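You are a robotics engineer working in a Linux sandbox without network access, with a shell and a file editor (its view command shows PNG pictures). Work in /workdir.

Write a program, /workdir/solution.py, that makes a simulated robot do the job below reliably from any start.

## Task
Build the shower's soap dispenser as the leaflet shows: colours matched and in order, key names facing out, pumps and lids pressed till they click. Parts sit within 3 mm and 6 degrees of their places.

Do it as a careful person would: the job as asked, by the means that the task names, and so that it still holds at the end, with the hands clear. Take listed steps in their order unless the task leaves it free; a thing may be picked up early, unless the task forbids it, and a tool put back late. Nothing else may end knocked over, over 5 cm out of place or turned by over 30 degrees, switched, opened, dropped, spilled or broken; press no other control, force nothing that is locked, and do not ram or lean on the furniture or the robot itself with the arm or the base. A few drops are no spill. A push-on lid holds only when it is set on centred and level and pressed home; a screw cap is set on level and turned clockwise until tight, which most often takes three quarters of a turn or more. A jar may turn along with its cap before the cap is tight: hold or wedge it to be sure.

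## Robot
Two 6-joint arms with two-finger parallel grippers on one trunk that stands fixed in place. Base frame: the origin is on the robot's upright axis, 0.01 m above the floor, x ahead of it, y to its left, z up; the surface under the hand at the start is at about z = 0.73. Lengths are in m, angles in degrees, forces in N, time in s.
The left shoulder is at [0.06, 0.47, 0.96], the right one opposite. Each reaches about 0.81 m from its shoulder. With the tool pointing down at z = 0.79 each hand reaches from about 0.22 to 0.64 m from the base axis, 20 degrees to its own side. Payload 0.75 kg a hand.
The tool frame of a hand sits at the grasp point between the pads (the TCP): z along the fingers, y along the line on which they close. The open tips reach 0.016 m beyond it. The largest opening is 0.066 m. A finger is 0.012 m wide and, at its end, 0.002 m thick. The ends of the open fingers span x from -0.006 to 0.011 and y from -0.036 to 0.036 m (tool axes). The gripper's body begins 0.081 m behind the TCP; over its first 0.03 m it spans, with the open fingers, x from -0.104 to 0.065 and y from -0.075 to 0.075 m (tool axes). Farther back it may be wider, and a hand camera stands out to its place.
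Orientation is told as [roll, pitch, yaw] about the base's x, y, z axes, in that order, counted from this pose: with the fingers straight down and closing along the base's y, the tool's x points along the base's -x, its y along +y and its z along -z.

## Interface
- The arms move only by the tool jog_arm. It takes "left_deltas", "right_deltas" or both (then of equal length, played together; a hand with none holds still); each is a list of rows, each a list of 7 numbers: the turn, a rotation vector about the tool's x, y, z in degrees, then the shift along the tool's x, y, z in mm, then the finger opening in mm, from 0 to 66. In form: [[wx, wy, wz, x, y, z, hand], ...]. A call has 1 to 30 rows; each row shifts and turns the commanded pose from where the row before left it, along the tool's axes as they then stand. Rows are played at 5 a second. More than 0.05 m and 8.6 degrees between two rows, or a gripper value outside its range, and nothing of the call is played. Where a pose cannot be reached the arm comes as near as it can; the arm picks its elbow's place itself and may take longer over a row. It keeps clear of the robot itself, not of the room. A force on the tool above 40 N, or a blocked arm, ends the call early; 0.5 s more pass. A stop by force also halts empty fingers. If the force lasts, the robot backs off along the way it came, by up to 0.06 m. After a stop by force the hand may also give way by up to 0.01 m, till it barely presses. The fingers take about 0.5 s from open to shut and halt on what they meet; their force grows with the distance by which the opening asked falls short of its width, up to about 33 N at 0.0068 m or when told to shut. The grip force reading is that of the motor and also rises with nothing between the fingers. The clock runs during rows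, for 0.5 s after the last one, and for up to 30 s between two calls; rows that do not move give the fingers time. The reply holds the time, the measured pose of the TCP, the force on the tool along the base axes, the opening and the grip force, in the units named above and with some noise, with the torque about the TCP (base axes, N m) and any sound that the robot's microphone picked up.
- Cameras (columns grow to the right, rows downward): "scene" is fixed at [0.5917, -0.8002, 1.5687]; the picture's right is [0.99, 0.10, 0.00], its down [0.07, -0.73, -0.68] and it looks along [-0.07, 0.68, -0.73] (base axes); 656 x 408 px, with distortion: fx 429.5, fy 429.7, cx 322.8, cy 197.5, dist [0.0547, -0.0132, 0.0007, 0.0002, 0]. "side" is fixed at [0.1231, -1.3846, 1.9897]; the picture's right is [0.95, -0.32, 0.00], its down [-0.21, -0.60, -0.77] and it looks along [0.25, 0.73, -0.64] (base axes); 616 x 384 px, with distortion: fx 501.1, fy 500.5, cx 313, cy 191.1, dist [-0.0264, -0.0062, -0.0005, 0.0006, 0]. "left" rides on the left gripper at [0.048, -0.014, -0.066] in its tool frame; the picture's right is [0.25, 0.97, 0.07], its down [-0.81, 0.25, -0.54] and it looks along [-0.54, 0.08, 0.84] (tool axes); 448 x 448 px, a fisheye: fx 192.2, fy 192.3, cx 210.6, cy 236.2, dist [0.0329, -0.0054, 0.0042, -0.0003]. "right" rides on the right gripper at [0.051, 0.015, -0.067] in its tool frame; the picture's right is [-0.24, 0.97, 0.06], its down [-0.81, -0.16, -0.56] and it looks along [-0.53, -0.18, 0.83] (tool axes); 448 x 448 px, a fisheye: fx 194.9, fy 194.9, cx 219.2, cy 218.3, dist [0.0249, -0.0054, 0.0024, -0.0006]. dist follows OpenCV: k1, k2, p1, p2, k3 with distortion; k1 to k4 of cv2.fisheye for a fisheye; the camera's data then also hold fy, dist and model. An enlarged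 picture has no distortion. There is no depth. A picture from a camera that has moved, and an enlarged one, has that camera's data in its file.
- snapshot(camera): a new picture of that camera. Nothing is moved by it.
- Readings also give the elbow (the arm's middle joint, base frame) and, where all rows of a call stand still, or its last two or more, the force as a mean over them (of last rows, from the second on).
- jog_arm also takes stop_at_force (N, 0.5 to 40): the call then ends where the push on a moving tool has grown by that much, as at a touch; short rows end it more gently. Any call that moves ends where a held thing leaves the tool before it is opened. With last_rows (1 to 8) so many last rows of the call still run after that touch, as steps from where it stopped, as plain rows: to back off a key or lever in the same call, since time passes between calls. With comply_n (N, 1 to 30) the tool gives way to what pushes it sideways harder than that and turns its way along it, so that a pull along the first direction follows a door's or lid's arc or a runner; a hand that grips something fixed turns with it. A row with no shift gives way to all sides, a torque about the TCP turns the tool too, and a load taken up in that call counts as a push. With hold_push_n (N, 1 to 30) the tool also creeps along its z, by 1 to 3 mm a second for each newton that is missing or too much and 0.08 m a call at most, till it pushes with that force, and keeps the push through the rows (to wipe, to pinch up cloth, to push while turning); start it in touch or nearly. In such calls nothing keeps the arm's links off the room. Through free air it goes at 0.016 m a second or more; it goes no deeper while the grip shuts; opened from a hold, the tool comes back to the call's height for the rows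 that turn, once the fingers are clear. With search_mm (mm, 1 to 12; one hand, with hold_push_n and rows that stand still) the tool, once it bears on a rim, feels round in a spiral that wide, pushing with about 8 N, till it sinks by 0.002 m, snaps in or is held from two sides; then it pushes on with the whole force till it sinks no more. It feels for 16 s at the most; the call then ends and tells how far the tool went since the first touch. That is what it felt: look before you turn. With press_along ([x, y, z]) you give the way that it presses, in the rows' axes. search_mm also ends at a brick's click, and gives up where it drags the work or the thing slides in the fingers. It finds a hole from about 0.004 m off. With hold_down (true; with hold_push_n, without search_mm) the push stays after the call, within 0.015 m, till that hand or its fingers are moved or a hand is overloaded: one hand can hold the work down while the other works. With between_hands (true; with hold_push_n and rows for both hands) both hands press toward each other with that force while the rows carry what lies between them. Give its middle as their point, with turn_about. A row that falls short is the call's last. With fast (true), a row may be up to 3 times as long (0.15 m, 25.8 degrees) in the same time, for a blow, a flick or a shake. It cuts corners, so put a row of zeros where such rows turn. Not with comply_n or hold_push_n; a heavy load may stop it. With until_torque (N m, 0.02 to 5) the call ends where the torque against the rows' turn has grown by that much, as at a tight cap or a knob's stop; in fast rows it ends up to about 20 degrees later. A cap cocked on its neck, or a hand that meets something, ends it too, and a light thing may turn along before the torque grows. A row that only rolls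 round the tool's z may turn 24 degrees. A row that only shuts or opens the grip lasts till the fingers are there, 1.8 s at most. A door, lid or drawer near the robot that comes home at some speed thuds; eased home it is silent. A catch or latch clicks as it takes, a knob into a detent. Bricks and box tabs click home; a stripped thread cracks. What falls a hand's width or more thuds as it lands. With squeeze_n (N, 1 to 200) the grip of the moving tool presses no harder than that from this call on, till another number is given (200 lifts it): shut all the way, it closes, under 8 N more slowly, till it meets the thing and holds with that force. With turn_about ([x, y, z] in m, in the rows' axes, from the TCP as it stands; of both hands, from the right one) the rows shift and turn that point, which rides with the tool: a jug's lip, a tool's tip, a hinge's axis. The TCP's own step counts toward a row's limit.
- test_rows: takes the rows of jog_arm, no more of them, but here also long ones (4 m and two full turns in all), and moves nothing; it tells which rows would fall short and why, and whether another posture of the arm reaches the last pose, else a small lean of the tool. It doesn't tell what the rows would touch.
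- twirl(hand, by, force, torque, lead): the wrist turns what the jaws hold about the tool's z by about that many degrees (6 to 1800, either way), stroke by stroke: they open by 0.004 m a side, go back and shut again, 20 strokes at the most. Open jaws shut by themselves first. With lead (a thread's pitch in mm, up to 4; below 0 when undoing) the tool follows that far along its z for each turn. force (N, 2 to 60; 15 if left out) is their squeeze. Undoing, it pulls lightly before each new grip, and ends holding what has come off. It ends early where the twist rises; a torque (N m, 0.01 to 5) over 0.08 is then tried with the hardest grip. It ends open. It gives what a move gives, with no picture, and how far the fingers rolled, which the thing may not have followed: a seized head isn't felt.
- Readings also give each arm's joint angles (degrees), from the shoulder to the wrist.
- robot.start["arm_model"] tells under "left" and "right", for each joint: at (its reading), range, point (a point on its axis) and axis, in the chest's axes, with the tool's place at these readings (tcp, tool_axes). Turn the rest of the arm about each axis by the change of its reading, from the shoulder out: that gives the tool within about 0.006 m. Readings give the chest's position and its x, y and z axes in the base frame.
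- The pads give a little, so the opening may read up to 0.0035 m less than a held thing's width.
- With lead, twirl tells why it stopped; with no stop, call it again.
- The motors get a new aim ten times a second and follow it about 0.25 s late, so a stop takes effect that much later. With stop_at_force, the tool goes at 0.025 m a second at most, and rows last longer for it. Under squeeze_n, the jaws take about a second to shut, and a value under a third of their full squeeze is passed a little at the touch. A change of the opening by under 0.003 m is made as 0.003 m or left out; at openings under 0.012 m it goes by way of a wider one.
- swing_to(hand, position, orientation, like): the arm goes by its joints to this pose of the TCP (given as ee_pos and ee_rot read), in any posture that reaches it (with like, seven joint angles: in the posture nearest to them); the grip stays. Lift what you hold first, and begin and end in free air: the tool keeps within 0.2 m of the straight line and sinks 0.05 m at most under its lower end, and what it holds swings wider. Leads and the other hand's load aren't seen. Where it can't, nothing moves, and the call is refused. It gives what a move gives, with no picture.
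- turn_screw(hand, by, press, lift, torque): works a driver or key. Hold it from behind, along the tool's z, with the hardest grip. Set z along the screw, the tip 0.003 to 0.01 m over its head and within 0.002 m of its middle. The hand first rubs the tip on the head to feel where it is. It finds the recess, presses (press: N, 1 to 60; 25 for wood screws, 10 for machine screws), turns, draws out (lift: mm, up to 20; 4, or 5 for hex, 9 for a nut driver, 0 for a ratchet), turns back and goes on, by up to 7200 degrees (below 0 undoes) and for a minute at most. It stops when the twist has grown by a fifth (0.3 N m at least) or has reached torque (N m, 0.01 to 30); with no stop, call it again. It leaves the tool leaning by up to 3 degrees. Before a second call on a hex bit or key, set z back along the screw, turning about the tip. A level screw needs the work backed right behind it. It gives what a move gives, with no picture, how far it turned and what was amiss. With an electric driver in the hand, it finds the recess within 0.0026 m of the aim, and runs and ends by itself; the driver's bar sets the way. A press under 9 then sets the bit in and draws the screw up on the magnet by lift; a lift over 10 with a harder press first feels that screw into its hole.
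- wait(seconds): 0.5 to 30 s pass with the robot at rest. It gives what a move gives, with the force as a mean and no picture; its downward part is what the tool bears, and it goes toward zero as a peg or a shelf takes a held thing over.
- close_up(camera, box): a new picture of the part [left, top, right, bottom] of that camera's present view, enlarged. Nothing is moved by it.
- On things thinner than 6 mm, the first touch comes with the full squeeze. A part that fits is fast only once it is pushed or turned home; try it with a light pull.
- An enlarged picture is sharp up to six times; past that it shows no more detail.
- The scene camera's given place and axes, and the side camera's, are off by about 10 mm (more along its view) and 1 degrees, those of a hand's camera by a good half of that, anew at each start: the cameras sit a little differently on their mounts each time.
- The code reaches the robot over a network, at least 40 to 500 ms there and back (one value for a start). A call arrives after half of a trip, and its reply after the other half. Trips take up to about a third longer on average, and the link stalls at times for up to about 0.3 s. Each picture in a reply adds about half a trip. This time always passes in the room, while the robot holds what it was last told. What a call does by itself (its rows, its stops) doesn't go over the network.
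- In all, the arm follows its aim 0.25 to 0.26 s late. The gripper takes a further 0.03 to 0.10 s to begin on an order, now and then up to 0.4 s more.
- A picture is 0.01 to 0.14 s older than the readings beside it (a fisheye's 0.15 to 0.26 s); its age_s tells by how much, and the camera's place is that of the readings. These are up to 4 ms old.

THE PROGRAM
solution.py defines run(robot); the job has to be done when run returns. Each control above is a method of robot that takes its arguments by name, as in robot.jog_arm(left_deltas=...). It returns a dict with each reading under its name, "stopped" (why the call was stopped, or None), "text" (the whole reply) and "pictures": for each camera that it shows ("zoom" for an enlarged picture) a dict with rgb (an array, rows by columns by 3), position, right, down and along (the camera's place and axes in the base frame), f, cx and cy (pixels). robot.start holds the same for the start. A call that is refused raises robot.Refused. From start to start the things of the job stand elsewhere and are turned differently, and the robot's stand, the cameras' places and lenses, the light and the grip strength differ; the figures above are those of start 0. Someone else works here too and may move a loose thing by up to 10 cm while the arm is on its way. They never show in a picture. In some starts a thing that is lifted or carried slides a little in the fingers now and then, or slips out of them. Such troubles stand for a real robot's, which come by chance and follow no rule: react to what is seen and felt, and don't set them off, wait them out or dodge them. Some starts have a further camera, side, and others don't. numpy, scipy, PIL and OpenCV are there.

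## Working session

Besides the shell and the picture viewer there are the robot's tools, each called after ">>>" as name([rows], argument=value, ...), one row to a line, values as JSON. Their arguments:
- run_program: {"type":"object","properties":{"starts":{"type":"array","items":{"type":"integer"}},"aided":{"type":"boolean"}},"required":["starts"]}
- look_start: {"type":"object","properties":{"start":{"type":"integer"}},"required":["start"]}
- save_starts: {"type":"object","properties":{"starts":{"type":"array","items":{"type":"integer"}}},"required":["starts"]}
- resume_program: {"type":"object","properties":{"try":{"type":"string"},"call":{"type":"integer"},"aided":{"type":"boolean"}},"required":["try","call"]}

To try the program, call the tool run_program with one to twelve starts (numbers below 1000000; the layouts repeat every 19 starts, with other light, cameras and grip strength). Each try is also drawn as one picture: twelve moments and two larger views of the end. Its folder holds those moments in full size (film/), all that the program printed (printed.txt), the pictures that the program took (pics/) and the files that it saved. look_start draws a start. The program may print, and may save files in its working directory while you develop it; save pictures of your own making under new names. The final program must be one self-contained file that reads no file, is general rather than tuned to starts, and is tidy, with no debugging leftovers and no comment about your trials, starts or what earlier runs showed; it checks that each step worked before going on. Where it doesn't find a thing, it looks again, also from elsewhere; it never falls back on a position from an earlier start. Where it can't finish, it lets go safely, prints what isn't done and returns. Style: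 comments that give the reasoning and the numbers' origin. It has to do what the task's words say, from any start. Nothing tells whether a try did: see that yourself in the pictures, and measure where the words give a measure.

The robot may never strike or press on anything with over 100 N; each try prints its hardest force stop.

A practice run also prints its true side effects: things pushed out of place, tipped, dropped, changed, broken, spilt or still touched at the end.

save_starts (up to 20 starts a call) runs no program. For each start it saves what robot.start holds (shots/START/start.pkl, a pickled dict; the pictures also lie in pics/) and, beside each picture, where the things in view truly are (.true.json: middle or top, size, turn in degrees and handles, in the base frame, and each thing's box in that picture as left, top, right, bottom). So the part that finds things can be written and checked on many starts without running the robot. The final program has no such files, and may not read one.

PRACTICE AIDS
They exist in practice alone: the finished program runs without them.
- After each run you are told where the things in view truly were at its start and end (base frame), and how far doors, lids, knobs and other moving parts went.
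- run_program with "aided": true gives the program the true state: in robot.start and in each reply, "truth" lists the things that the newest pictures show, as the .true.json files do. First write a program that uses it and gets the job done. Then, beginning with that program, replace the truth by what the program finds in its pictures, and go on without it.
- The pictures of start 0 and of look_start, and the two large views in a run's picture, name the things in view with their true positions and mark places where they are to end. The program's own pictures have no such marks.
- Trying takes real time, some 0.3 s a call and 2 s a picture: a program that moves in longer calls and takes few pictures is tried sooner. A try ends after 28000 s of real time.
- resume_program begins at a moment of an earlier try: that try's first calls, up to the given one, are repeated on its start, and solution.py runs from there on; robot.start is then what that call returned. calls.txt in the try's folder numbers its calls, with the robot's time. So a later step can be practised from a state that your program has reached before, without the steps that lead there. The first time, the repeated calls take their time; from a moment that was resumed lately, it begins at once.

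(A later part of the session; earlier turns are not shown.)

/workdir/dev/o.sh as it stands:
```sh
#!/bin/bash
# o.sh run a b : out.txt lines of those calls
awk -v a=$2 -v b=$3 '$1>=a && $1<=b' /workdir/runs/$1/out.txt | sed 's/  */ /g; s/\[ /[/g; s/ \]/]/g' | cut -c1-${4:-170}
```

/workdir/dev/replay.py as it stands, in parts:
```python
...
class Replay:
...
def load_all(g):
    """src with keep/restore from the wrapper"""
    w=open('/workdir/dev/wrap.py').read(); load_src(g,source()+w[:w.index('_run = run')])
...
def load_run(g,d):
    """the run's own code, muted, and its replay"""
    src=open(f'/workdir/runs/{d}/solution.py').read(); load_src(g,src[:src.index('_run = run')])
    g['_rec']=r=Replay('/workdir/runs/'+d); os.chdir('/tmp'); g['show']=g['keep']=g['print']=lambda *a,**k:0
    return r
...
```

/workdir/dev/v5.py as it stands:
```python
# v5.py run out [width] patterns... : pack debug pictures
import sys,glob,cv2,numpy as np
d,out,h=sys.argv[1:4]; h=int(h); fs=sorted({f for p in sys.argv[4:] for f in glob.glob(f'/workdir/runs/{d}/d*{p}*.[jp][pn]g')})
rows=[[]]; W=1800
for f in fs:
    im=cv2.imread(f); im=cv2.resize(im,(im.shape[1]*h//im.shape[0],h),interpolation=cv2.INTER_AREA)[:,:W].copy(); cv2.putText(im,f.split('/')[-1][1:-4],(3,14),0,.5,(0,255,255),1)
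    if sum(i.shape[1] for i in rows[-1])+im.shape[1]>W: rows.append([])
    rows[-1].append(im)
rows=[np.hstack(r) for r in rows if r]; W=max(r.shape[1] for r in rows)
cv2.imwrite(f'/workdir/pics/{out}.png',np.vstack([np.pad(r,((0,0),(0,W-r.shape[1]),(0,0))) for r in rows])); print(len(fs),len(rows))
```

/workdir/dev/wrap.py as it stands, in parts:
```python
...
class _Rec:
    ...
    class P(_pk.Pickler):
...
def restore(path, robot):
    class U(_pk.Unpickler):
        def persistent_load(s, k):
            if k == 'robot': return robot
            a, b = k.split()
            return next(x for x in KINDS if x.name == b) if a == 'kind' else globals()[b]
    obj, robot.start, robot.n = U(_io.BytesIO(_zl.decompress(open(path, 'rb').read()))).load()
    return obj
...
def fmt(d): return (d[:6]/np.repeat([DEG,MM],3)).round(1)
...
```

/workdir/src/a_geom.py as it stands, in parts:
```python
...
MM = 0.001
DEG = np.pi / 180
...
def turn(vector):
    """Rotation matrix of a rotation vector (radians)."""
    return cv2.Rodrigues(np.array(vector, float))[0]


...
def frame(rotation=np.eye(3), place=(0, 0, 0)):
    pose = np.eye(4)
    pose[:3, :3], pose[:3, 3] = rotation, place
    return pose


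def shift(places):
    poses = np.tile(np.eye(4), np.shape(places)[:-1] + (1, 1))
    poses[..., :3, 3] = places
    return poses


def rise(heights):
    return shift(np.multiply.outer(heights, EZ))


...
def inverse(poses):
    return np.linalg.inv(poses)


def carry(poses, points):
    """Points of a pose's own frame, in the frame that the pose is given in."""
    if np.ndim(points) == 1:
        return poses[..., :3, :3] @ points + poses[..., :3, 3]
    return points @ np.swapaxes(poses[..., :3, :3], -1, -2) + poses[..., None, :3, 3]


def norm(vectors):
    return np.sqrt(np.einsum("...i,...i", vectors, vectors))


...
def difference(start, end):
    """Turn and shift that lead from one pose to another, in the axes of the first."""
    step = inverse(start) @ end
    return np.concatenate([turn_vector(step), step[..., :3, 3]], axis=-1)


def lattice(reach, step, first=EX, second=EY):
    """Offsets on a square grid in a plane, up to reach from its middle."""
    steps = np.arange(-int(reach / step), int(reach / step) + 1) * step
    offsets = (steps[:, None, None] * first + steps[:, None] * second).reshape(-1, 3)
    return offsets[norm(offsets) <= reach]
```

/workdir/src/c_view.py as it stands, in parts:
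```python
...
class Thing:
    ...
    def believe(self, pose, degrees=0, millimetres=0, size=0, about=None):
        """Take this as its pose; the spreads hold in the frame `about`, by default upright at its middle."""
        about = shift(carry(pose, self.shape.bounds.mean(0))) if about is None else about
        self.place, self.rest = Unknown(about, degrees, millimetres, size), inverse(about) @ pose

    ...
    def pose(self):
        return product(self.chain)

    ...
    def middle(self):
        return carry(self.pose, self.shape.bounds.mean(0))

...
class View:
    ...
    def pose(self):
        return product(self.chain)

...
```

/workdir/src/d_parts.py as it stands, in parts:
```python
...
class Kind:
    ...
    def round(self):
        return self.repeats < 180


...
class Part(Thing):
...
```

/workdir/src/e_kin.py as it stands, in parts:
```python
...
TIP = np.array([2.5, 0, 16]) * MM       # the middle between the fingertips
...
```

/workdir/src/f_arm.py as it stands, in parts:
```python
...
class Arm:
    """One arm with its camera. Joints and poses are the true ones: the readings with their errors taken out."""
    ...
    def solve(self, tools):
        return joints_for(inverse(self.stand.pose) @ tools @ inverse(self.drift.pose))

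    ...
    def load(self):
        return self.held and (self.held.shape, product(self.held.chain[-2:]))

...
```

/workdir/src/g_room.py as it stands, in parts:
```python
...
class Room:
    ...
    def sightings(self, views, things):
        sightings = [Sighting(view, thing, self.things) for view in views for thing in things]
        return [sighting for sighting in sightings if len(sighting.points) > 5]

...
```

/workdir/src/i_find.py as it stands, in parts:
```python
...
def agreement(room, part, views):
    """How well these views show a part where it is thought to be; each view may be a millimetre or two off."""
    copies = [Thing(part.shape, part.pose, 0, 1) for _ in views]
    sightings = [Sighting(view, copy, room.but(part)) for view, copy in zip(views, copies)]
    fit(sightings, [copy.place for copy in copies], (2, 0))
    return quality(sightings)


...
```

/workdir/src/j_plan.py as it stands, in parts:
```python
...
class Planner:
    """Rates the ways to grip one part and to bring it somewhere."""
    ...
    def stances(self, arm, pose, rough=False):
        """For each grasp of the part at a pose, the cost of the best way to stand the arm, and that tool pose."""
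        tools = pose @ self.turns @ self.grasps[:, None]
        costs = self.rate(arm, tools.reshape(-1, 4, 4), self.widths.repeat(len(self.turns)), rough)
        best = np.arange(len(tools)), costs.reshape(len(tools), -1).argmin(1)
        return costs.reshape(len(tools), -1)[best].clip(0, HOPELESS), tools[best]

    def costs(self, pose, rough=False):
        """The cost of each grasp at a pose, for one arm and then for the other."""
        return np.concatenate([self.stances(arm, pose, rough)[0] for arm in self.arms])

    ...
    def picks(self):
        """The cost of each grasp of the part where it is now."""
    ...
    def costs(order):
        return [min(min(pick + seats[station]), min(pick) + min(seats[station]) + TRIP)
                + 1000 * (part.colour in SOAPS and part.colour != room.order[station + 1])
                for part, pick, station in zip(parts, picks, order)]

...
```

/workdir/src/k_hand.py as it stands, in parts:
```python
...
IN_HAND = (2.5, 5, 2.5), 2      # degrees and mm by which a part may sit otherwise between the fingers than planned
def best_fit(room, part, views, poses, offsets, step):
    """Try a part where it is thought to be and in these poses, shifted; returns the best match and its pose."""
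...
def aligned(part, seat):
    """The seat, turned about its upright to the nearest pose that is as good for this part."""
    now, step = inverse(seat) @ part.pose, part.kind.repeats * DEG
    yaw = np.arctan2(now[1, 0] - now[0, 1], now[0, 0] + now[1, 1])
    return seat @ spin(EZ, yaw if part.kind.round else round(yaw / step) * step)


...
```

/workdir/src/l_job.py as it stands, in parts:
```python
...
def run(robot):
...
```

```bash
cd /workdir && python3 dev/v5.py 037_start154 a154 400 0828_loose 0842_look 1029_best 1036_loose 1042_loose 1056_look 1075_look; dev/o.sh 037_start165 735 800; dev/o.sh 037_start165 950 1020
```

```text
7 3
736 grip [-0. 0.9 0.8] [0.1 0.1 -0.2 -0.2 1. 0.6] -1.2
744 look [-0.4 0.2 0. -1.5 -0.7 45.7] moved [-0.4 -0.1 -3.6 0.2 0.1 -0.7] [0.91, 0.84] 0.86
749 look [0.4 -0.1 0. 1.4 0.6 29.6] moved [-0.2 -0.2 -2.5 0.3 0.1 -0.7] [0.9, 0.82] 0.85
753 over [-0.1 -0. -0.4 0.2 0.4 12.7]
754 lower [-0. -0. 0.1 -0.7 0.2 6.6] [1.7 -0.2 1.7]
755 lower [-0. 0. 0.1 -0. 0.2 5.4] [-6.4 2.6 -0.6]
756 lower [-0.1 -0. 0. 0. -0.3 0.1] [0.7 1.5 3.4]
757 lower [-0.1 -0.1 -0. 0.2 -0.3 0.] [0.8 -0.3 6.6]
762 look [-0.3 -0.1 -0. -0.2 -0.4 0.2] moved [-0.3 0.1 0. -0.4 0.1 0.2] [0.92, 0.84] 0.88
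762 sits green tank [-0.3 -0.1 -0. -0.2 -0.4 0.2]
762 plan purple tank 2.0 moves 1 left grip 0 [0. 0.]
771 purple tank found [0.1 0.1 -0. -0. -0.2 1.3] 0.93
775 grip [0.9 0.2 0.8] [-0.1 -0.2 -0.1 1.4 0.3 0.8] -1.7
783 look [-1.1 -0.1 -0. -1.8 -0.8 44.9] moved [1.2 -0. 1.1 1. -0.2 1.4] [0.63, 0.66] 0.75
783 best fit purple tank [0.65 0.64 0.64 0.65 0.66 0.65 0.66] [-0. 0. -3.2 0. -0. -0.]
786 look [0.1 0.1 -0. 0.1 -0. 30.7] moved [0. -0. 0.7 -0.1 0. 0.1] [0.64, 0.73] 0.74
786 best fit purple tank [0.66 0.68 0.69 0.66 0.68 0.67 0.67] [0. -0. -3.3 0. 0.1 -0.1]
793 over [0.4 -1.1 -0.1 2.6 0.7 21.6]
794 lower [0.4 -0.5 0. 2.6 0.7 21.6] [-9.9 6.9 18.1]
955 over [0.8 -0.7 -0.1 3.1 2.2 21.5]
956 lower [1.1 -1. -0.1 2.6 2. 21.3] [-12.1 5.4 30.7]
957 ! Setback: the purple tank does not go into its seat 957
959 plan purple tank 4.2 moves 2 left grip 36 [0. 0.2]
968 best fit purple tank [0.61 0.57 0.39 0.63 0.58 0.58 0.88] [-0.2 0.3 2.5 -0.9 -0.7 -20.5]
970 lower [0.1 -0.2 -0.2 1.3 0.6 2.1] [-2.1 -1.7 7.7]
974 plan purple tank 2.0 moves 1 left grip 0 [0. 0.]
980 purple tank found [0.1 0.1 -0. -0.4 0.2 -0.5] 0.94
983 grip [0.9 -0.1 0.5] [-0.1 0.2 0. 1.5 0.2 0.2] -1.4
992 look [-0.4 0.1 0. -0. -1.1 45.2] moved [0.3 0. 0. -0.2 -0.1 -0.3] [0.92, 0.83] 0.78
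995 look [-0. -0.2 0. 0.7 -0. 29.5] moved [0.2 -0. 0. -0.3 -0. -0.3] [0.92, 0.87] 0.84
1002 over [0.3 0. -0. 1.2 -0. 14.3]
1003 lower [-0.1 0. 0.1 0.2 -0.3 6.7] [-1.1 -0.2 0.8]
1004 lower [0.1 -0. 0.1 0.2 0. 6.3] [6.1 -6.4 -1.8]
1005 lower [0.1 -0.1 0. -0.2 -0.2 0.2] [-0.2 0.1 3.7]
1006 lower [0.1 -0.1 0. 0.6 0.7 0.2] [-8.5 7.1 1.9]
1011 look [-0. -0.4 0. -0.1 -0.4 0.2] moved [-0.4 0.1 0. -0.3 0.4 0.2] [0.94, 0.88] 0.84
1011 sits purple tank [-0. -0.4 0. -0.1 -0.4 0.2]
1011 plan orange tank 2.0 moves 1 left grip 0 [0. 0.]
```

View /workdir/pics/a154.png

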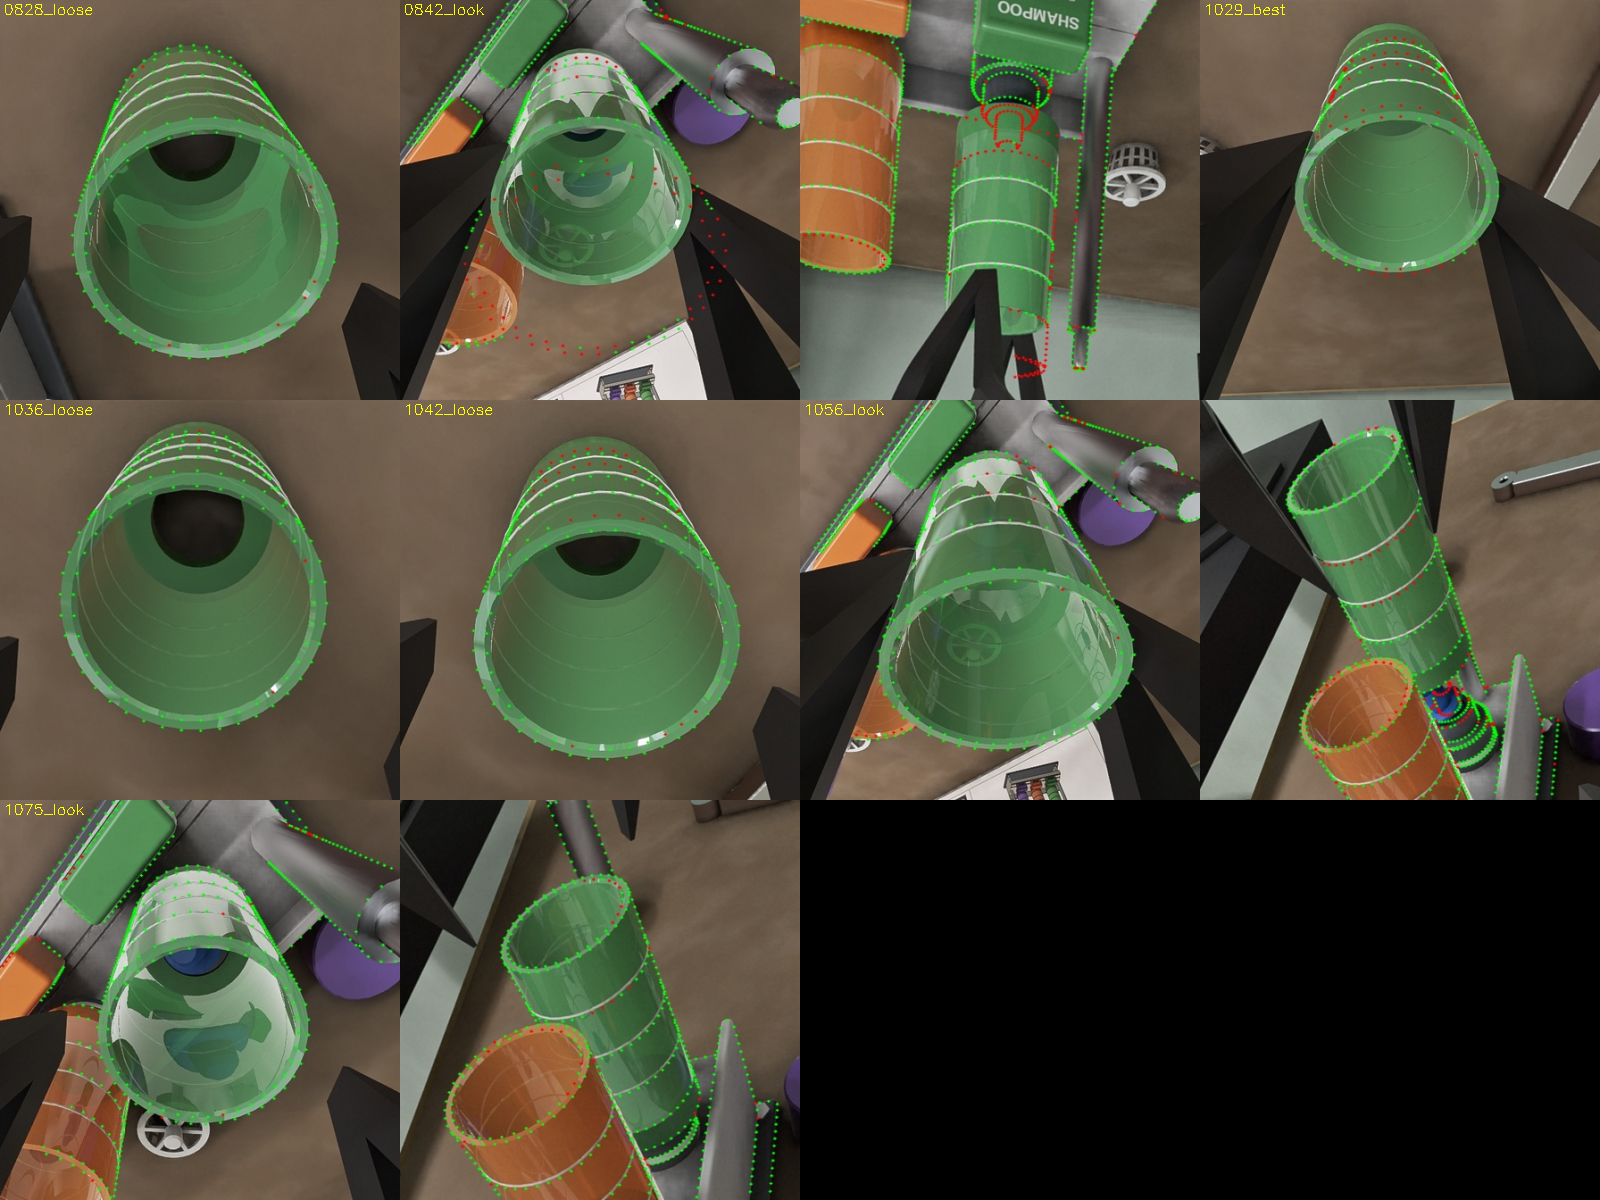

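```bash
cd /workdir && grep "plan\|Setback\|identify grey" runs/037_start152/out.txt | sed 's/  */ /g' | cut -c1-190; cat dev/t52.py; for r in 151 160; do grep -B3 -A6 "held thing left" runs/037_start$r/out.txt | sed 's/  */ /g' | cut -c1-170; done
```

```text
152 identify grey 0.99 [ 0.675 -0.144 0.728] ['scene', 'right'] [(0.71, 'pump', 90, 67), (0.44, 'pump', 90, -110), (0.34, 'pump', 90, -108), (0.25, 'strainer', 0, 0), (0.22, 'bar', 0, 57), (
154 identify grey 0.98 [ 0.579 -0.189 0.728] ['scene', 'right'] [(0.73, 'pump', 90, -115), (0.52, 'bar', 0, 95), (0.42, 'bar', 0, 107), (0.41, 'pump', 90, 63), (0.41, 'pump', 90, 61), (0.22,
156 identify grey 0.99 [0.461 0.232 0.728] ['right', 'left'] [(0.75, 'pump', 90, 148), (0.49, 'pump', 90, -30), (0.47, 'pump', 90, -33), (0.22, 'strainer', 0, 0), (0.21, 'bar', 0, 75), (0.17
158 identify grey 0.93 [ 0.672 -0.066 0.728] ['scene', 'left'] [(0.81, 'strainer', 0, 0), (0.31, 'bar', 0, 38), (0.29, 'bar', 0, 37), (0.0, 'bar', 0, 165), (0.0, 'bar', 0, 30), (0.0, 'bar', 
160 identify grey 0.99 [ 0.758 -0.428 0.728] ['scene', 'side'] [(0.85, 'strainer', 0, 0), (0.21, 'bar', 0, 73), (0.2, 'bar', 0, 81), (0.18, 'bar', 0, 94), (0.0, 'bar', 0, 37), (0.0, 'bar', 0
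162 identify grey 0.99 [ 0.465 -0.13 0.728] ['scene', 'right'] [(0.68, 'bar', 0, 107), (0.67, 'bar', 0, 107), (0.55, 'bar', 0, 107), (0.45, 'bar', 0, 108), (0.4, 'bar', 0, 100), (0.22, 'stra
164 identify grey 0.64 [0.531 0.298 0.728] ['left', 'right'] [(0.81, 'strainer', 0, 0)]
164 plan green key 8.6 moves 2 right grip 149 [2.7 1. ]
180 plan green key 6.2 moves 2 right grip 144 [0. 1.]
193 plan grey pump 9.1 moves 2 right grip 41 [2.3 0.7]
206 plan grey pump 6.8 moves 2 right grip 38 [0. 0.4]
220 plan grey strainer 11.1 moves 2 right grip 72 [5.8 0.9]
228 ! Setback: the grey strainer is not where it was 228
245 identify grey 0.97 [ 0.73 -0.052 0.728] ['right', 'left'] [(0.82, 'strainer', 0, 0), (0.6, 'strainer', 146, 113), (0.58, 'strainer', 146, 114), (0.57, 'strainer', 146, 123), (0.52, 'stra
245 plan grey bar 8.0 moves 2 left grip 73 [2. 0.6]
264 plan grey bar 7.1 moves 2 left grip 72 [0. 1.2]
279 plan grey pump 4.4 moves 1 right grip 31 [0.8 1.6]
334 plan grey pump 6.6 moves 2 right grip 37 [0.6 0.1]
364 plan grey pump 4.2 moves 1 right grip 31 [0.5 1.6]
410 plan grey pump 3.9 moves 1 left grip 31 [0.4 1.5]
460 plan blue valve 4.2 moves 1 left grip 4 [0.7 1.5]
502 plan blue valve 3.6 moves 1 right grip 32 [0.8 0.8]
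540 plan blue valve 2.9 moves 1 right grip 34 [0.3 0.6]
579 plan green key 2.7 moves 1 left grip 142 [0.4 0.3]
619 plan orange key 3.0 moves 1 right grip 142 [0.4 0.5]
666 plan purple key 2.9 moves 1 right grip 142 [0.4 0.4]
710 plan purple tank 3.5 moves 1 left grip 31 [0.9 0.6]
754 plan green tank 4.0 moves 1 left grip 31 [0.8 1.1]
791 plan orange tank 3.1 moves 1 left grip 33 [0.8 0.3]
834 ! Setback: no way was found to bring the grey strainer to its seat 834
834 ! Setback: no way was found to bring the grey strainer to its seat 834
834 ! Setback: no way was found to bring the grey strainer to its seat 834
834 ! Setback: no way was found to bring the grey strainer to its seat 834
834 ! Setback: no way was found to bring the grey strainer to its seat 834
834 ! Setback: no way was found to bring the grey strainer to its seat 834
834 ! Setback: no way was found to bring the grey strainer to its seat 834
834 ! Setback: no way was found to bring the grey strainer to its seat 834
# t52.py run state kind: replay recover() with the present source
from replay import *
load_all(globals())
for d,n0,kind in zip(sys.argv[1::3],map(int,sys.argv[2::3]),sys.argv[3::3]):
    _rec=r=Replay('/workdir/runs/'+d); os.chdir('/tmp')
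    for _ in range(n0): next(r.it)
    room=restore(f'/workdir/runs/{d}/state_{n0}.z',r); room.shapes={k:s.scaled(room.scale) for k,s in part_shapes().items()}
    P('==',d,n0)
    try: recover(room,next(k for k in KINDS if k.name==kind))
    except (End,Trouble) as e: P(e)
    p=room.parts[-1]; P(p,p.middle.round(3),p.pose[:3,2].round(2))
    for t in r.truth or []:
        if norm(np.subtract(t['centre'],p.middle))<.03: P(t)
810 plan orange tank 2.0 moves 1 left grip 0 [0. 0.]
820 orange tank found [ 0.8 0. 0. -0.2 1.7 0.7] 0.93
827 grip [ 0.5 -0.1 1.2] [-0.1 -0.2 -0.3 0. 0.1 1.4] -1.6
828 TEXT stopped in row 9 (left hand): the held thing left the tool; the commanded pose is now the measured one
829 ! Setback: the left arm was stopped: stopped in row 9 (left hand): the held thing left the tool; the commanded pose is now the measured one 829
830 ! Setback: the orange tank has slipped out of the fingers 830
850 identify orange 0.96 [0.542 0.613 0.743] ['left', 'scene'] [(0.82, 'tank', 0, 0), (0.3, 'tank', 90, 163), (0.29, 'tank', 90, 163), (0.28, 'tank', 90, -16), (0.28, 'ta
850 plan orange tank 2.0 moves 1 left grip 0 [0. 0.]
856 orange tank found [ 0.8 -0.1 0. -0. 1.3 1.1] 0.93
861 grip [0.2 0. 0.5] [ 0.1 -0.1 0.2 -0.3 0.2 0.3] -1.6
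870 look [-1.3 1.6 -0. -4.9 -2.9 37.4] moved [0.1 1.3 0.1 0.2 0.4 4.9] [0.89, 0.8] 0.84
825 plan green tank 3.9 moves 1 left grip 33 [0.2 1.7]
834 green tank found [-0.1 -0.3 0. 0.9 -0.3 -0.2] 0.91
839 grip [ 0. -0.2 -0.4] [ 0.1 -0. -0.2 -0.4 -0.4 -0.3] -1.5
840 TEXT stopped in row 9 (left hand): the held thing left the tool; the commanded pose is now the measured one
841 ! Setback: the left arm was stopped: stopped in row 9 (left hand): the held thing left the tool; the commanded pose is now the measured one 841
842 ! Setback: the green tank has slipped out of the fingers 842
862 identify green 0.97 [0.699 0.418 0.738] ['left', 'side'] [(0.89, 'tank', 0, 0), (0.23, 'tank', 90, -87), (0.22, 'tank', 90, 88), (0.22, 'tank', 90, -83), (0.22, 'tank
862 plan green tank 3.6 moves 1 left grip 33 [0.2 1.4]
868 green tank found [0.2 0.1 0. 0.1 0.8 0.2] 0.88
873 grip [-0.2 -0.8 0.4] [ 0.3 0.3 -0.1 -0.2 -0.6 0.4] -0.9
882 look [-1. 0.4 0. -1.4 -1.1 44.5] moved [ 0.1 0. -1.3 0.3 0.4 -0.7] [0.75, 0.79] 0.86
```

View /workdir/runs/037_start152/film.png

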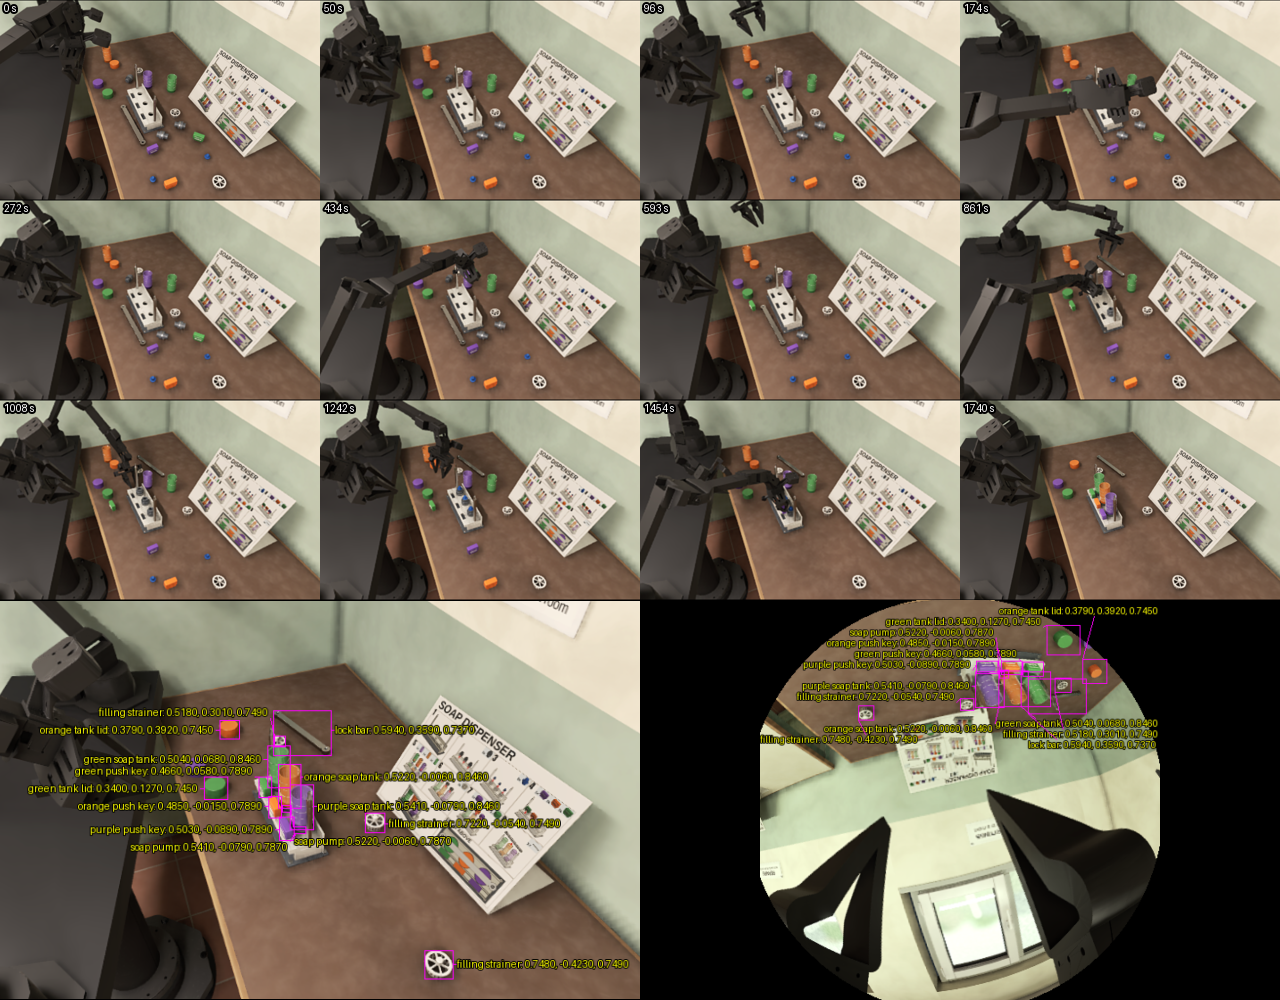

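```bash
cd /workdir && cat dev/replay.py; ls runs/037_start152 | grep state; cat > dev/t60.py <<'E'
from replay import *
load_all(globals())
d='037_start152'
for n0 in (279,834):
    _rec=r=Replay('/workdir/runs/'+d); os.chdir('/tmp')
    import glob
    fs=sorted(int(f.split('_')[-1][:-2]) for f in glob.glob(f'/workdir/runs/{d}/state_*.z')); n=min(fs,key=lambda k:abs(k-n0) if k>245 else 1e9)
    room=restore(f'/workdir/runs/{d}/state_{n}.z',r)
    p=min(room.loose,key=lambda p:norm(p.middle-[.722,-.054,.75])); P(n,p,p.middle.round(4))
    for a in room.arms.values(): P(a.side, norm(carry(p.pose,np.array([0,0,.0317]))-a.stand.pose[:3,3]).round(4), (a.offsets/DEG).round(1))
    pl=Planner(room,p); c=pl.picks(); P(np.sort(c)[:5], len(pl.grasps))
    P('rough',np.sort(pl.costs(p.pose,rough=True))[:5])
    old=Arm.margin
    for e,w in ((8,6),(5,3),(2,1)):
        def margin(self,joints):
            low, high = np.array([[-110, -60, e, -170, w, -170], [110, 81.2+20, 150, 170, 123, 170]])
            readings = (joints - self.offsets) / DEG
            return np.minimum(readings - low, high - readings).min(-1)
        Arm.margin=margin
        pl=Planner(room,p); c=pl.picks(); i=c.argmin(); arm=pl.arms[i//len(pl.grasps)]
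        P(e,w,np.sort(c)[:5].round(1),pl.flaws[i%len(pl.grasps)],(arm.solve(pl.stances(arm,p.pose)[1][i%len(pl.grasps)])/DEG).round(1))
    Arm.margin=old
P(r.start['arm_model']['right']['range'])
E
cd dev && python3 t60.py
```

```text
"""replay a recorded run offline: from replay import *; robot=Replay(dir)"""
import os
os.environ.update(OMP_NUM_THREADS="1",OPENBLAS_NUM_THREADS="1")
import pickle,cv2,numpy as np,glob,os,sys
from util import sheet,save
def records(d):
    f=open(d+'/log.pkl','rb')
    while True:
        try: yield pickle.load(f)
        except (EOFError,pickle.UnpicklingError): return
def thaw(r):
    if isinstance(r,dict): r=dict(r,pictures={c:dict(p,rgb=cv2.imdecode(p['rgb'],1)) for c,p in r['pictures'].items()})
    return r
class End(BaseException): pass
class Replay:
    class Refused(Exception): pass
    def __init__(s,d,stop=None):
        s.it=records(d); s.start=thaw(next(s.it)[2]); s.n=0; s.stop=stop; s.truth=s.start.get('truth'); s.clock=0
    def __getattr__(s,name):
        if name.startswith('__'): raise AttributeError(name)
        def call(**kw):
            if s.n==s.stop: raise End('stop')
            try: n,k,r=next(s.it)
            except StopIteration: raise End('end of log')
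            s.n+=1
            if n!=name or k.get('camera')!=kw.get('camera'): raise End(f'diverged at {s.n}: {name} {kw.get("camera")} vs {n} {k.get("camera")}')
            if isinstance(r,str): raise s.Refused(r)
            s.truth=r.get('truth') or s.truth; s.clock=r.get('clock',s.clock)
            return thaw(r)
        return call
def source(): return ''.join(open(f).read() for f in sorted(glob.glob('/workdir/src/*.py')))
def load_src(g,text=None):
    p='/tmp/src_%d.py'%os.getpid(); text=text or source(); open(p,'w').write(text); exec(compile(text,p,'exec'),g)
def draw(view,ss,up=1):
    im=cv2.resize(view.rgb,None,fx=up,fy=up,interpolation=cv2.INTER_CUBIC)
    for s in ss:
        if s.view is not view: continue
        s.search(4); e,w=s.misfit(0)
        for p,k in zip(s.pixels,w): cv2.circle(im,tuple(int(v) for v in np.round(((p+.5)*up-.5)*16)),14,(0,255,0) if k>.2 else (255,0,0),-1,cv2.LINE_AA,4)
    return im
np.set_printoptions(suppress=True,linewidth=200,legacy='1.25')
def load_all(g):
    """src with keep/restore from the wrapper"""
    w=open('/workdir/dev/wrap.py').read(); load_src(g,source()+w[:w.index('_run = run')])
class Pool:
    """answers pictures from a log by the nearest box (arms stand still)"""
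    class Refused(Exception): pass
    def __init__(s,d,first,last=10**6):
        s.pics=[(i,k,r) for i,(n,k,r) in enumerate(records(d)) if first<=i<=last and n in('close_up','snapshot')]; s.n=0
    def close_up(s,camera,box):
        c=[(abs(np.subtract(k['box'],box)).sum(),i,r) for i,k,r in s.pics if k['camera']==camera and 'box' in k]
        if c and min(c)[0]<.8*(box[2]-box[0]): return thaw(min(c)[2])
        r=[r for i,k,r in s.pics if k['camera']==camera and 'box' not in k][-1]
        return dict(pictures=dict(zoom=thaw(r)['pictures'][camera]))
    def get(s,room,n):
        i,k,r=next(p for p in s.pics if p[0]==n); return room.lens(k['camera'],list(thaw(r)['pictures'].values())[0])
def load_run(g,d):
    """the run's own code, muted, and its replay"""
    src=open(f'/workdir/runs/{d}/solution.py').read(); load_src(g,src[:src.index('_run = run')])
    g['_rec']=r=Replay('/workdir/runs/'+d); os.chdir('/tmp'); g['show']=g['keep']=g['print']=lambda *a,**k:0
    return r
import builtins; P=builtins.print
state_164.z
state_228.z
state_334.z
state_410.z
state_460.z
state_502.z
state_540.z
state_579.z
state_619.z
state_666.z
state_710.z
state_754.z
state_791.z
state_834.z
state_840.z
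334 grey strainer [ 0.7252 -0.0589  0.7467]
left 0.8703 [ 0.1  0.3 -0.3 -0.9 -0.7  4.1]
right 0.8075 [-0.2 -0.6 -0.6 -0.4 -0.   1.9]
[60. 60. 60. 60. 60.] 72
rough [60. 60. 60. 60. 60.]
8 6 [ 3.4  3.6  3.8 46.1 56. ] 0.8208669519967268 [ 30.3  94.3   8.6  20.4  14.4 -14.3]
5 3 [ 3.3  3.4  3.5 42.3 46. ] 1.2025805554691311 [ 29.8  94.9   6.9  24.1  16.7 -15. ]
2 1 [ 3.   3.1  3.2 42.1 45.3] 1.1318262169608084 [ 29.9  95.2   5.9  21.6  17.6 -14.5]
834 grey strainer [ 0.7252 -0.0589  0.7467]
left 0.8703 [ 0.1  0.3 -0.3 -0.9 -0.7  4.1]
right 0.8075 [-0.2 -0.6 -0.6 -0.4 -0.   1.9]
[60. 60. 60. 60. 60.] 72
rough [60. 60. 60. 60. 60.]
8 6 [ 3.1  3.4  3.4 39.5 43. ] 0.9008705157252653 [ 30.   93.5   9.8  24.2  15.  -18.8]
5 3 [ 3.   3.2  3.3 35.1 39.8] 1.1779800968332113 [ 29.8  93.7   9.1  25.5  16.3 -16.5]
2 1 [ 2.7  2.9  3.  31.3 36.6] 0.9274124089993161 [ 30.   95.3   5.2  19.6  18.9 -13.7]
[[-175.0, 175.0], [-104.0, 70.0], [0.0, 0.0], [2.0, 178.0], [-175.0, 175.0], [-105.0, 126.0], [-175.0, 175.0]]
```

```bash
cd /workdir && cp -r src dev/src_bak3 && cat dev/ed.py && cat > dev/t61.py <<'E'
# replay a run with its own code; at each first look at a held part try the new single-view search, and rate the parts beneath
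from replay import *
import time
d=sys.argv[1]
r=load_run(globals(),d)
def new_find(room, part, views):
    tool = part.holder.tool; rng=np.random.default_rng(1)
    turns = [turn(vector * DEG) for vector in rng.normal(0, 12 if part.flaw else (4, 12, 4), (150, 3))]
    poses = tool @ np.array([frame(matrix, TIP / 2) for matrix in turns]) @ shift(-TIP / 2) @ inverse(tool) @ part.pose
    poses = rise(-rng.uniform(0, min(part.radius / 2, 0.03), 150)) @ poses
    return best_fit(room, part, views, poses, lattice(0.012, 1.5 * MM, tool[:3, 0], tool[:3, 2]), 1.5 * MM)
_look=look; _insert=insert; first=[0]
def insert(*a):
    first[0]=1; return _insert(*a)
def look(room,arms,part,seat):
    if first[0] and part.holder: before=part.holder.load[1]
    views,m=_look(room,arms,part,seat)
    if first[0] and part.holder:
        first[0]=0
        own=[v for v in views if v.camera==part.holder.side]
        kept=part.place,part.rest; true=part.pose
        part.believe(before,*IN_HAND,about=shift(TIP))
        a=agreement(room,part,own); t=time.time(); q,pose=new_find(room,part,own); t=time.time()-t
        part.place,part.rest=kept
        under=[(str(o),round(sum(s.detail.sum() for s in room.sightings(views,[o]))),round(float(agreement(room,o,views)),2)) for o in room.parts if o.seated and o.kind.name in('valve','strainer') and norm((o.pose-seat)[:2,3])<.01]
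        P(r.n,part,'two %.2f own %.2f search %.2f'%(m,a,q),fmt(difference(true,aligned(Part(part.kind,0,part.shape,true),pose))),'%.1fs'%t,under,flush=True)
    return views,m
try: run(r)
except End as e: P(e)
E
cd dev && (timeout 560 python3 t61.py 037_start154 > /tmp/a154.txt 2>&1 & timeout 560 python3 t61.py 037_start156 > /tmp/a156.txt 2>&1; wait); cat /tmp/a154.txt /tmp/a156.txt | sed 's/  */ /g'
```

```text
def sub(f,a,b):
    f='/workdir/'+f; s=open(f).read(); assert s.count(a)==1,(f,a,s.count(a)); open(f,'w').write(s.replace(a,b))
def span(f,a,b,new):
    """replace from the start of a to the start of b (None: the end)"""
    f='/workdir/'+f; s=open(f).read(); assert s.count(a)==1,(f,a,s.count(a)); i=s.index(a); j=s.index(b,i+1) if b else len(s); open(f,'w').write(s[:i]+new+s[j:])
236 grey pump two 0.85 own 0.83 search 0.87 [ 0.1 -0. -0. -0. 0.1 -0. ] 0.6s []
312 grey pump two 0.78 own 0.61 search 0.64 [ 0. 0.1 -0. -0. 0.1 -0. ] 0.6s []
407 grey pump two 0.87 own 0.83 search 0.85 [-0.3 -0. -0. -0. -0.1 0. ] 0.6s []
452 blue valve two 0.84 own 0.76 search 0.78 [-0.4 -0.2 -0. -0.4 0. 1.5] 0.5s []
494 blue valve two 0.84 own 0.69 search 0.71 [-1.4 -0.4 -0. 0.2 -0.5 -0.1] 0.5s []
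536 blue valve two 0.78 own 0.77 search 0.77 [ 0.1 -1. -0. 0.6 0. -0.4] 0.6s []
606 green key two 0.89 own 0.86 search 0.84 [-0.6 1.4 0.9 -0.1 0.7 -1. ] 0.5s []
674 orange key two 0.88 own 0.83 search 0.84 [ 0.3 0. 0.1 0. 0.1 -0. ] 0.5s []
714 purple key two 0.86 own 0.85 search 0.72 [-0.9 3. 4.3 -1.2 -2.3 2.2] 0.4s []
766 purple tank two 0.89 own 0.93 search 0.92 [ 0.3 0. -0. 0.2 -0. -0.2] 0.6s [('blue valve', 31, 0.55)]
800 orange tank two 0.89 own 0.91 search 0.93 [ 0. 0.2 -0. -0.1 0. -0.1] 0.7s [('blue valve', 33, 0.57)]
842 green tank two 0.63 own 0.38 search 0.93 [ -0.3 -0. -0. -0.7 -0.3 -20.5] 0.6s [('blue valve', 73, 0.09)]
1056 green tank two 0.89 own 0.76 search 0.93 [-0.1 -0.1 -0. 0.1 -0.1 0.1] 0.6s [('blue valve', 62, 0.39)]
1097 grey strainer two 0.87 own 0.82 search 0.84 [-0.1 0.3 -0. -0.1 -0.1 -0.1] 0.5s [('blue valve', 0, 0.0)]
1142 grey strainer two 0.85 own 0.77 search 0.82 [ 1.1 0.1 -0. 0.1 0.5 0.5] 0.4s [('blue valve', 0, 0.0)]
1186 grey strainer two 0.85 own 0.83 search 0.84 [ 0.3 -0. -0. 0. 0.2 0. ] 0.5s [('blue valve', 0, 0.0)]
1224 purple lid two 0.89 own 0.88 search 0.87 [ 0. -0. -0. 0. -0.1 -0.1] 0.5s [('blue valve', 0, 0.0), ('grey strainer', 132, 0.82)]
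1264 orange lid two 0.92 own 0.48 search 0.92 [ 0.1 0. -0. 0. 0. -0.1] 0.5s [('blue valve', 0, 0.0), ('grey strainer', 127, 0.77)]
1332 green lid two 0.90 own 0.86 search 0.88 [-0. -0.3 -0. 0. -0. -0. ] 0.5s [('blue valve', 0, 0.0), ('grey strainer', 140, 0.81)]
1375 grey bar two 0.78 own 0.75 search 0.76 [-2.6 -0.6 0.1 -0. -0.1 0.9] 0.6s [('blue valve', 0, 0.0), ('grey strainer', 0, 0.0)]
181 grey pump two 0.88 own 0.86 search 0.81 [ 0. 0.1 -0. 0. 0.2 -0. ] 0.6s []
233 grey pump two 0.91 own 0.89 search 0.90 [-0.3 -0.1 -0. 0.1 -0.2 0. ] 0.6s []
319 grey pump two 0.88 own 0.88 search 0.91 [ 0.3 0.3 0. -0.2 0.3 0.3] 0.6s []
363 blue valve two 0.61 own 0.74 search 0.81 [ 0.2 3.3 0. -0.4 0.1 -0.5] 0.4s []
435 blue valve two 0.81 own 0.79 search 0.80 [ 0. 0.1 0. -0.1 -0.3 -0.4] 0.5s []
471 blue valve two 0.84 own 0.75 search 0.76 [-0.2 -1.3 -0. 0.2 0. 0.1] 0.5s []
542 purple key two 0.88 own 0.83 search 0.78 [-5.8 0.9 1.2 -0.1 -0. -0.7] 0.5s []
614 orange key two 0.91 own 0.84 search 0.88 [ 1. 0.7 0.4 -0.1 0. 0.1] 0.5s []
689 green key two 0.90 own 0.83 search 0.82 [-5.3 0.7 0.6 -0.2 0.1 -0.7] 0.5s []
728 purple tank two 0.88 own 0.81 search 0.90 [ 1.4 1. 0. -0.3 0.5 -0.5] 0.7s [('blue valve', 52, 0.75)]
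770 green tank two 0.61 own 0.61 search 0.92 [ -0.4 0.2 0. 0.1 -0.5 -20.4] 0.7s [('blue valve', 80, 0.25)]
983 green tank two 0.91 own 0.90 search 0.92 [ 0.3 0.1 0. -0. 0.3 -0.1] 0.6s [('blue valve', 73, 0.24)]
1025 orange tank two 0.92 own 0.87 search 0.93 [-0. 0.4 -0. 0. 0.1 -0.3] 0.6s [('blue valve', 10, 0.27)]
1061 grey strainer two 0.90 own 0.83 search 0.86 [-0.1 0.3 0. -0.3 -0. 0.1] 0.5s [('blue valve', 0, 0.0)]
1124 grey strainer two 0.87 own 0.81 search 0.85 [ 0.2 -0.3 -0. 0.1 0. -0.1] 0.5s [('blue valve', 0, 0.0)]
1163 grey strainer two 0.82 own 0.76 search 0.78 [-0. 0.2 0. -0.2 -0. -0. ] 0.6s [('blue valve', 0, 0.0)]
1201 green lid two 0.89 own 0.86 search 0.88 [ 0.3 -0. 0. 0.1 0.1 -0.1] 0.6s [('blue valve', 0, 0.0), ('grey strainer', 158, 0.79)]
1245 orange lid two 0.91 own 0.87 search 0.85 [ 0.9 0.6 -0. 0. -0.1 0.5] 0.5s [('blue valve', 0, 0.0), ('grey strainer', 230, 0.8)]
1294 purple lid two 0.91 own 0.89 search 0.89 [-0.2 -0. 0. -0.1 0. 0.1] 0.5s [('blue valve', 0, 0.0), ('grey strainer', 125, 0.81)]
1340 grey bar two 0.55 own 0.69 search 0.73 [ 2.5 1.4 -0.5 -1.9 0.6 1.3] 0.6s [('blue valve', 0, 0.0), ('grey strainer', 0, 0.0)]
```

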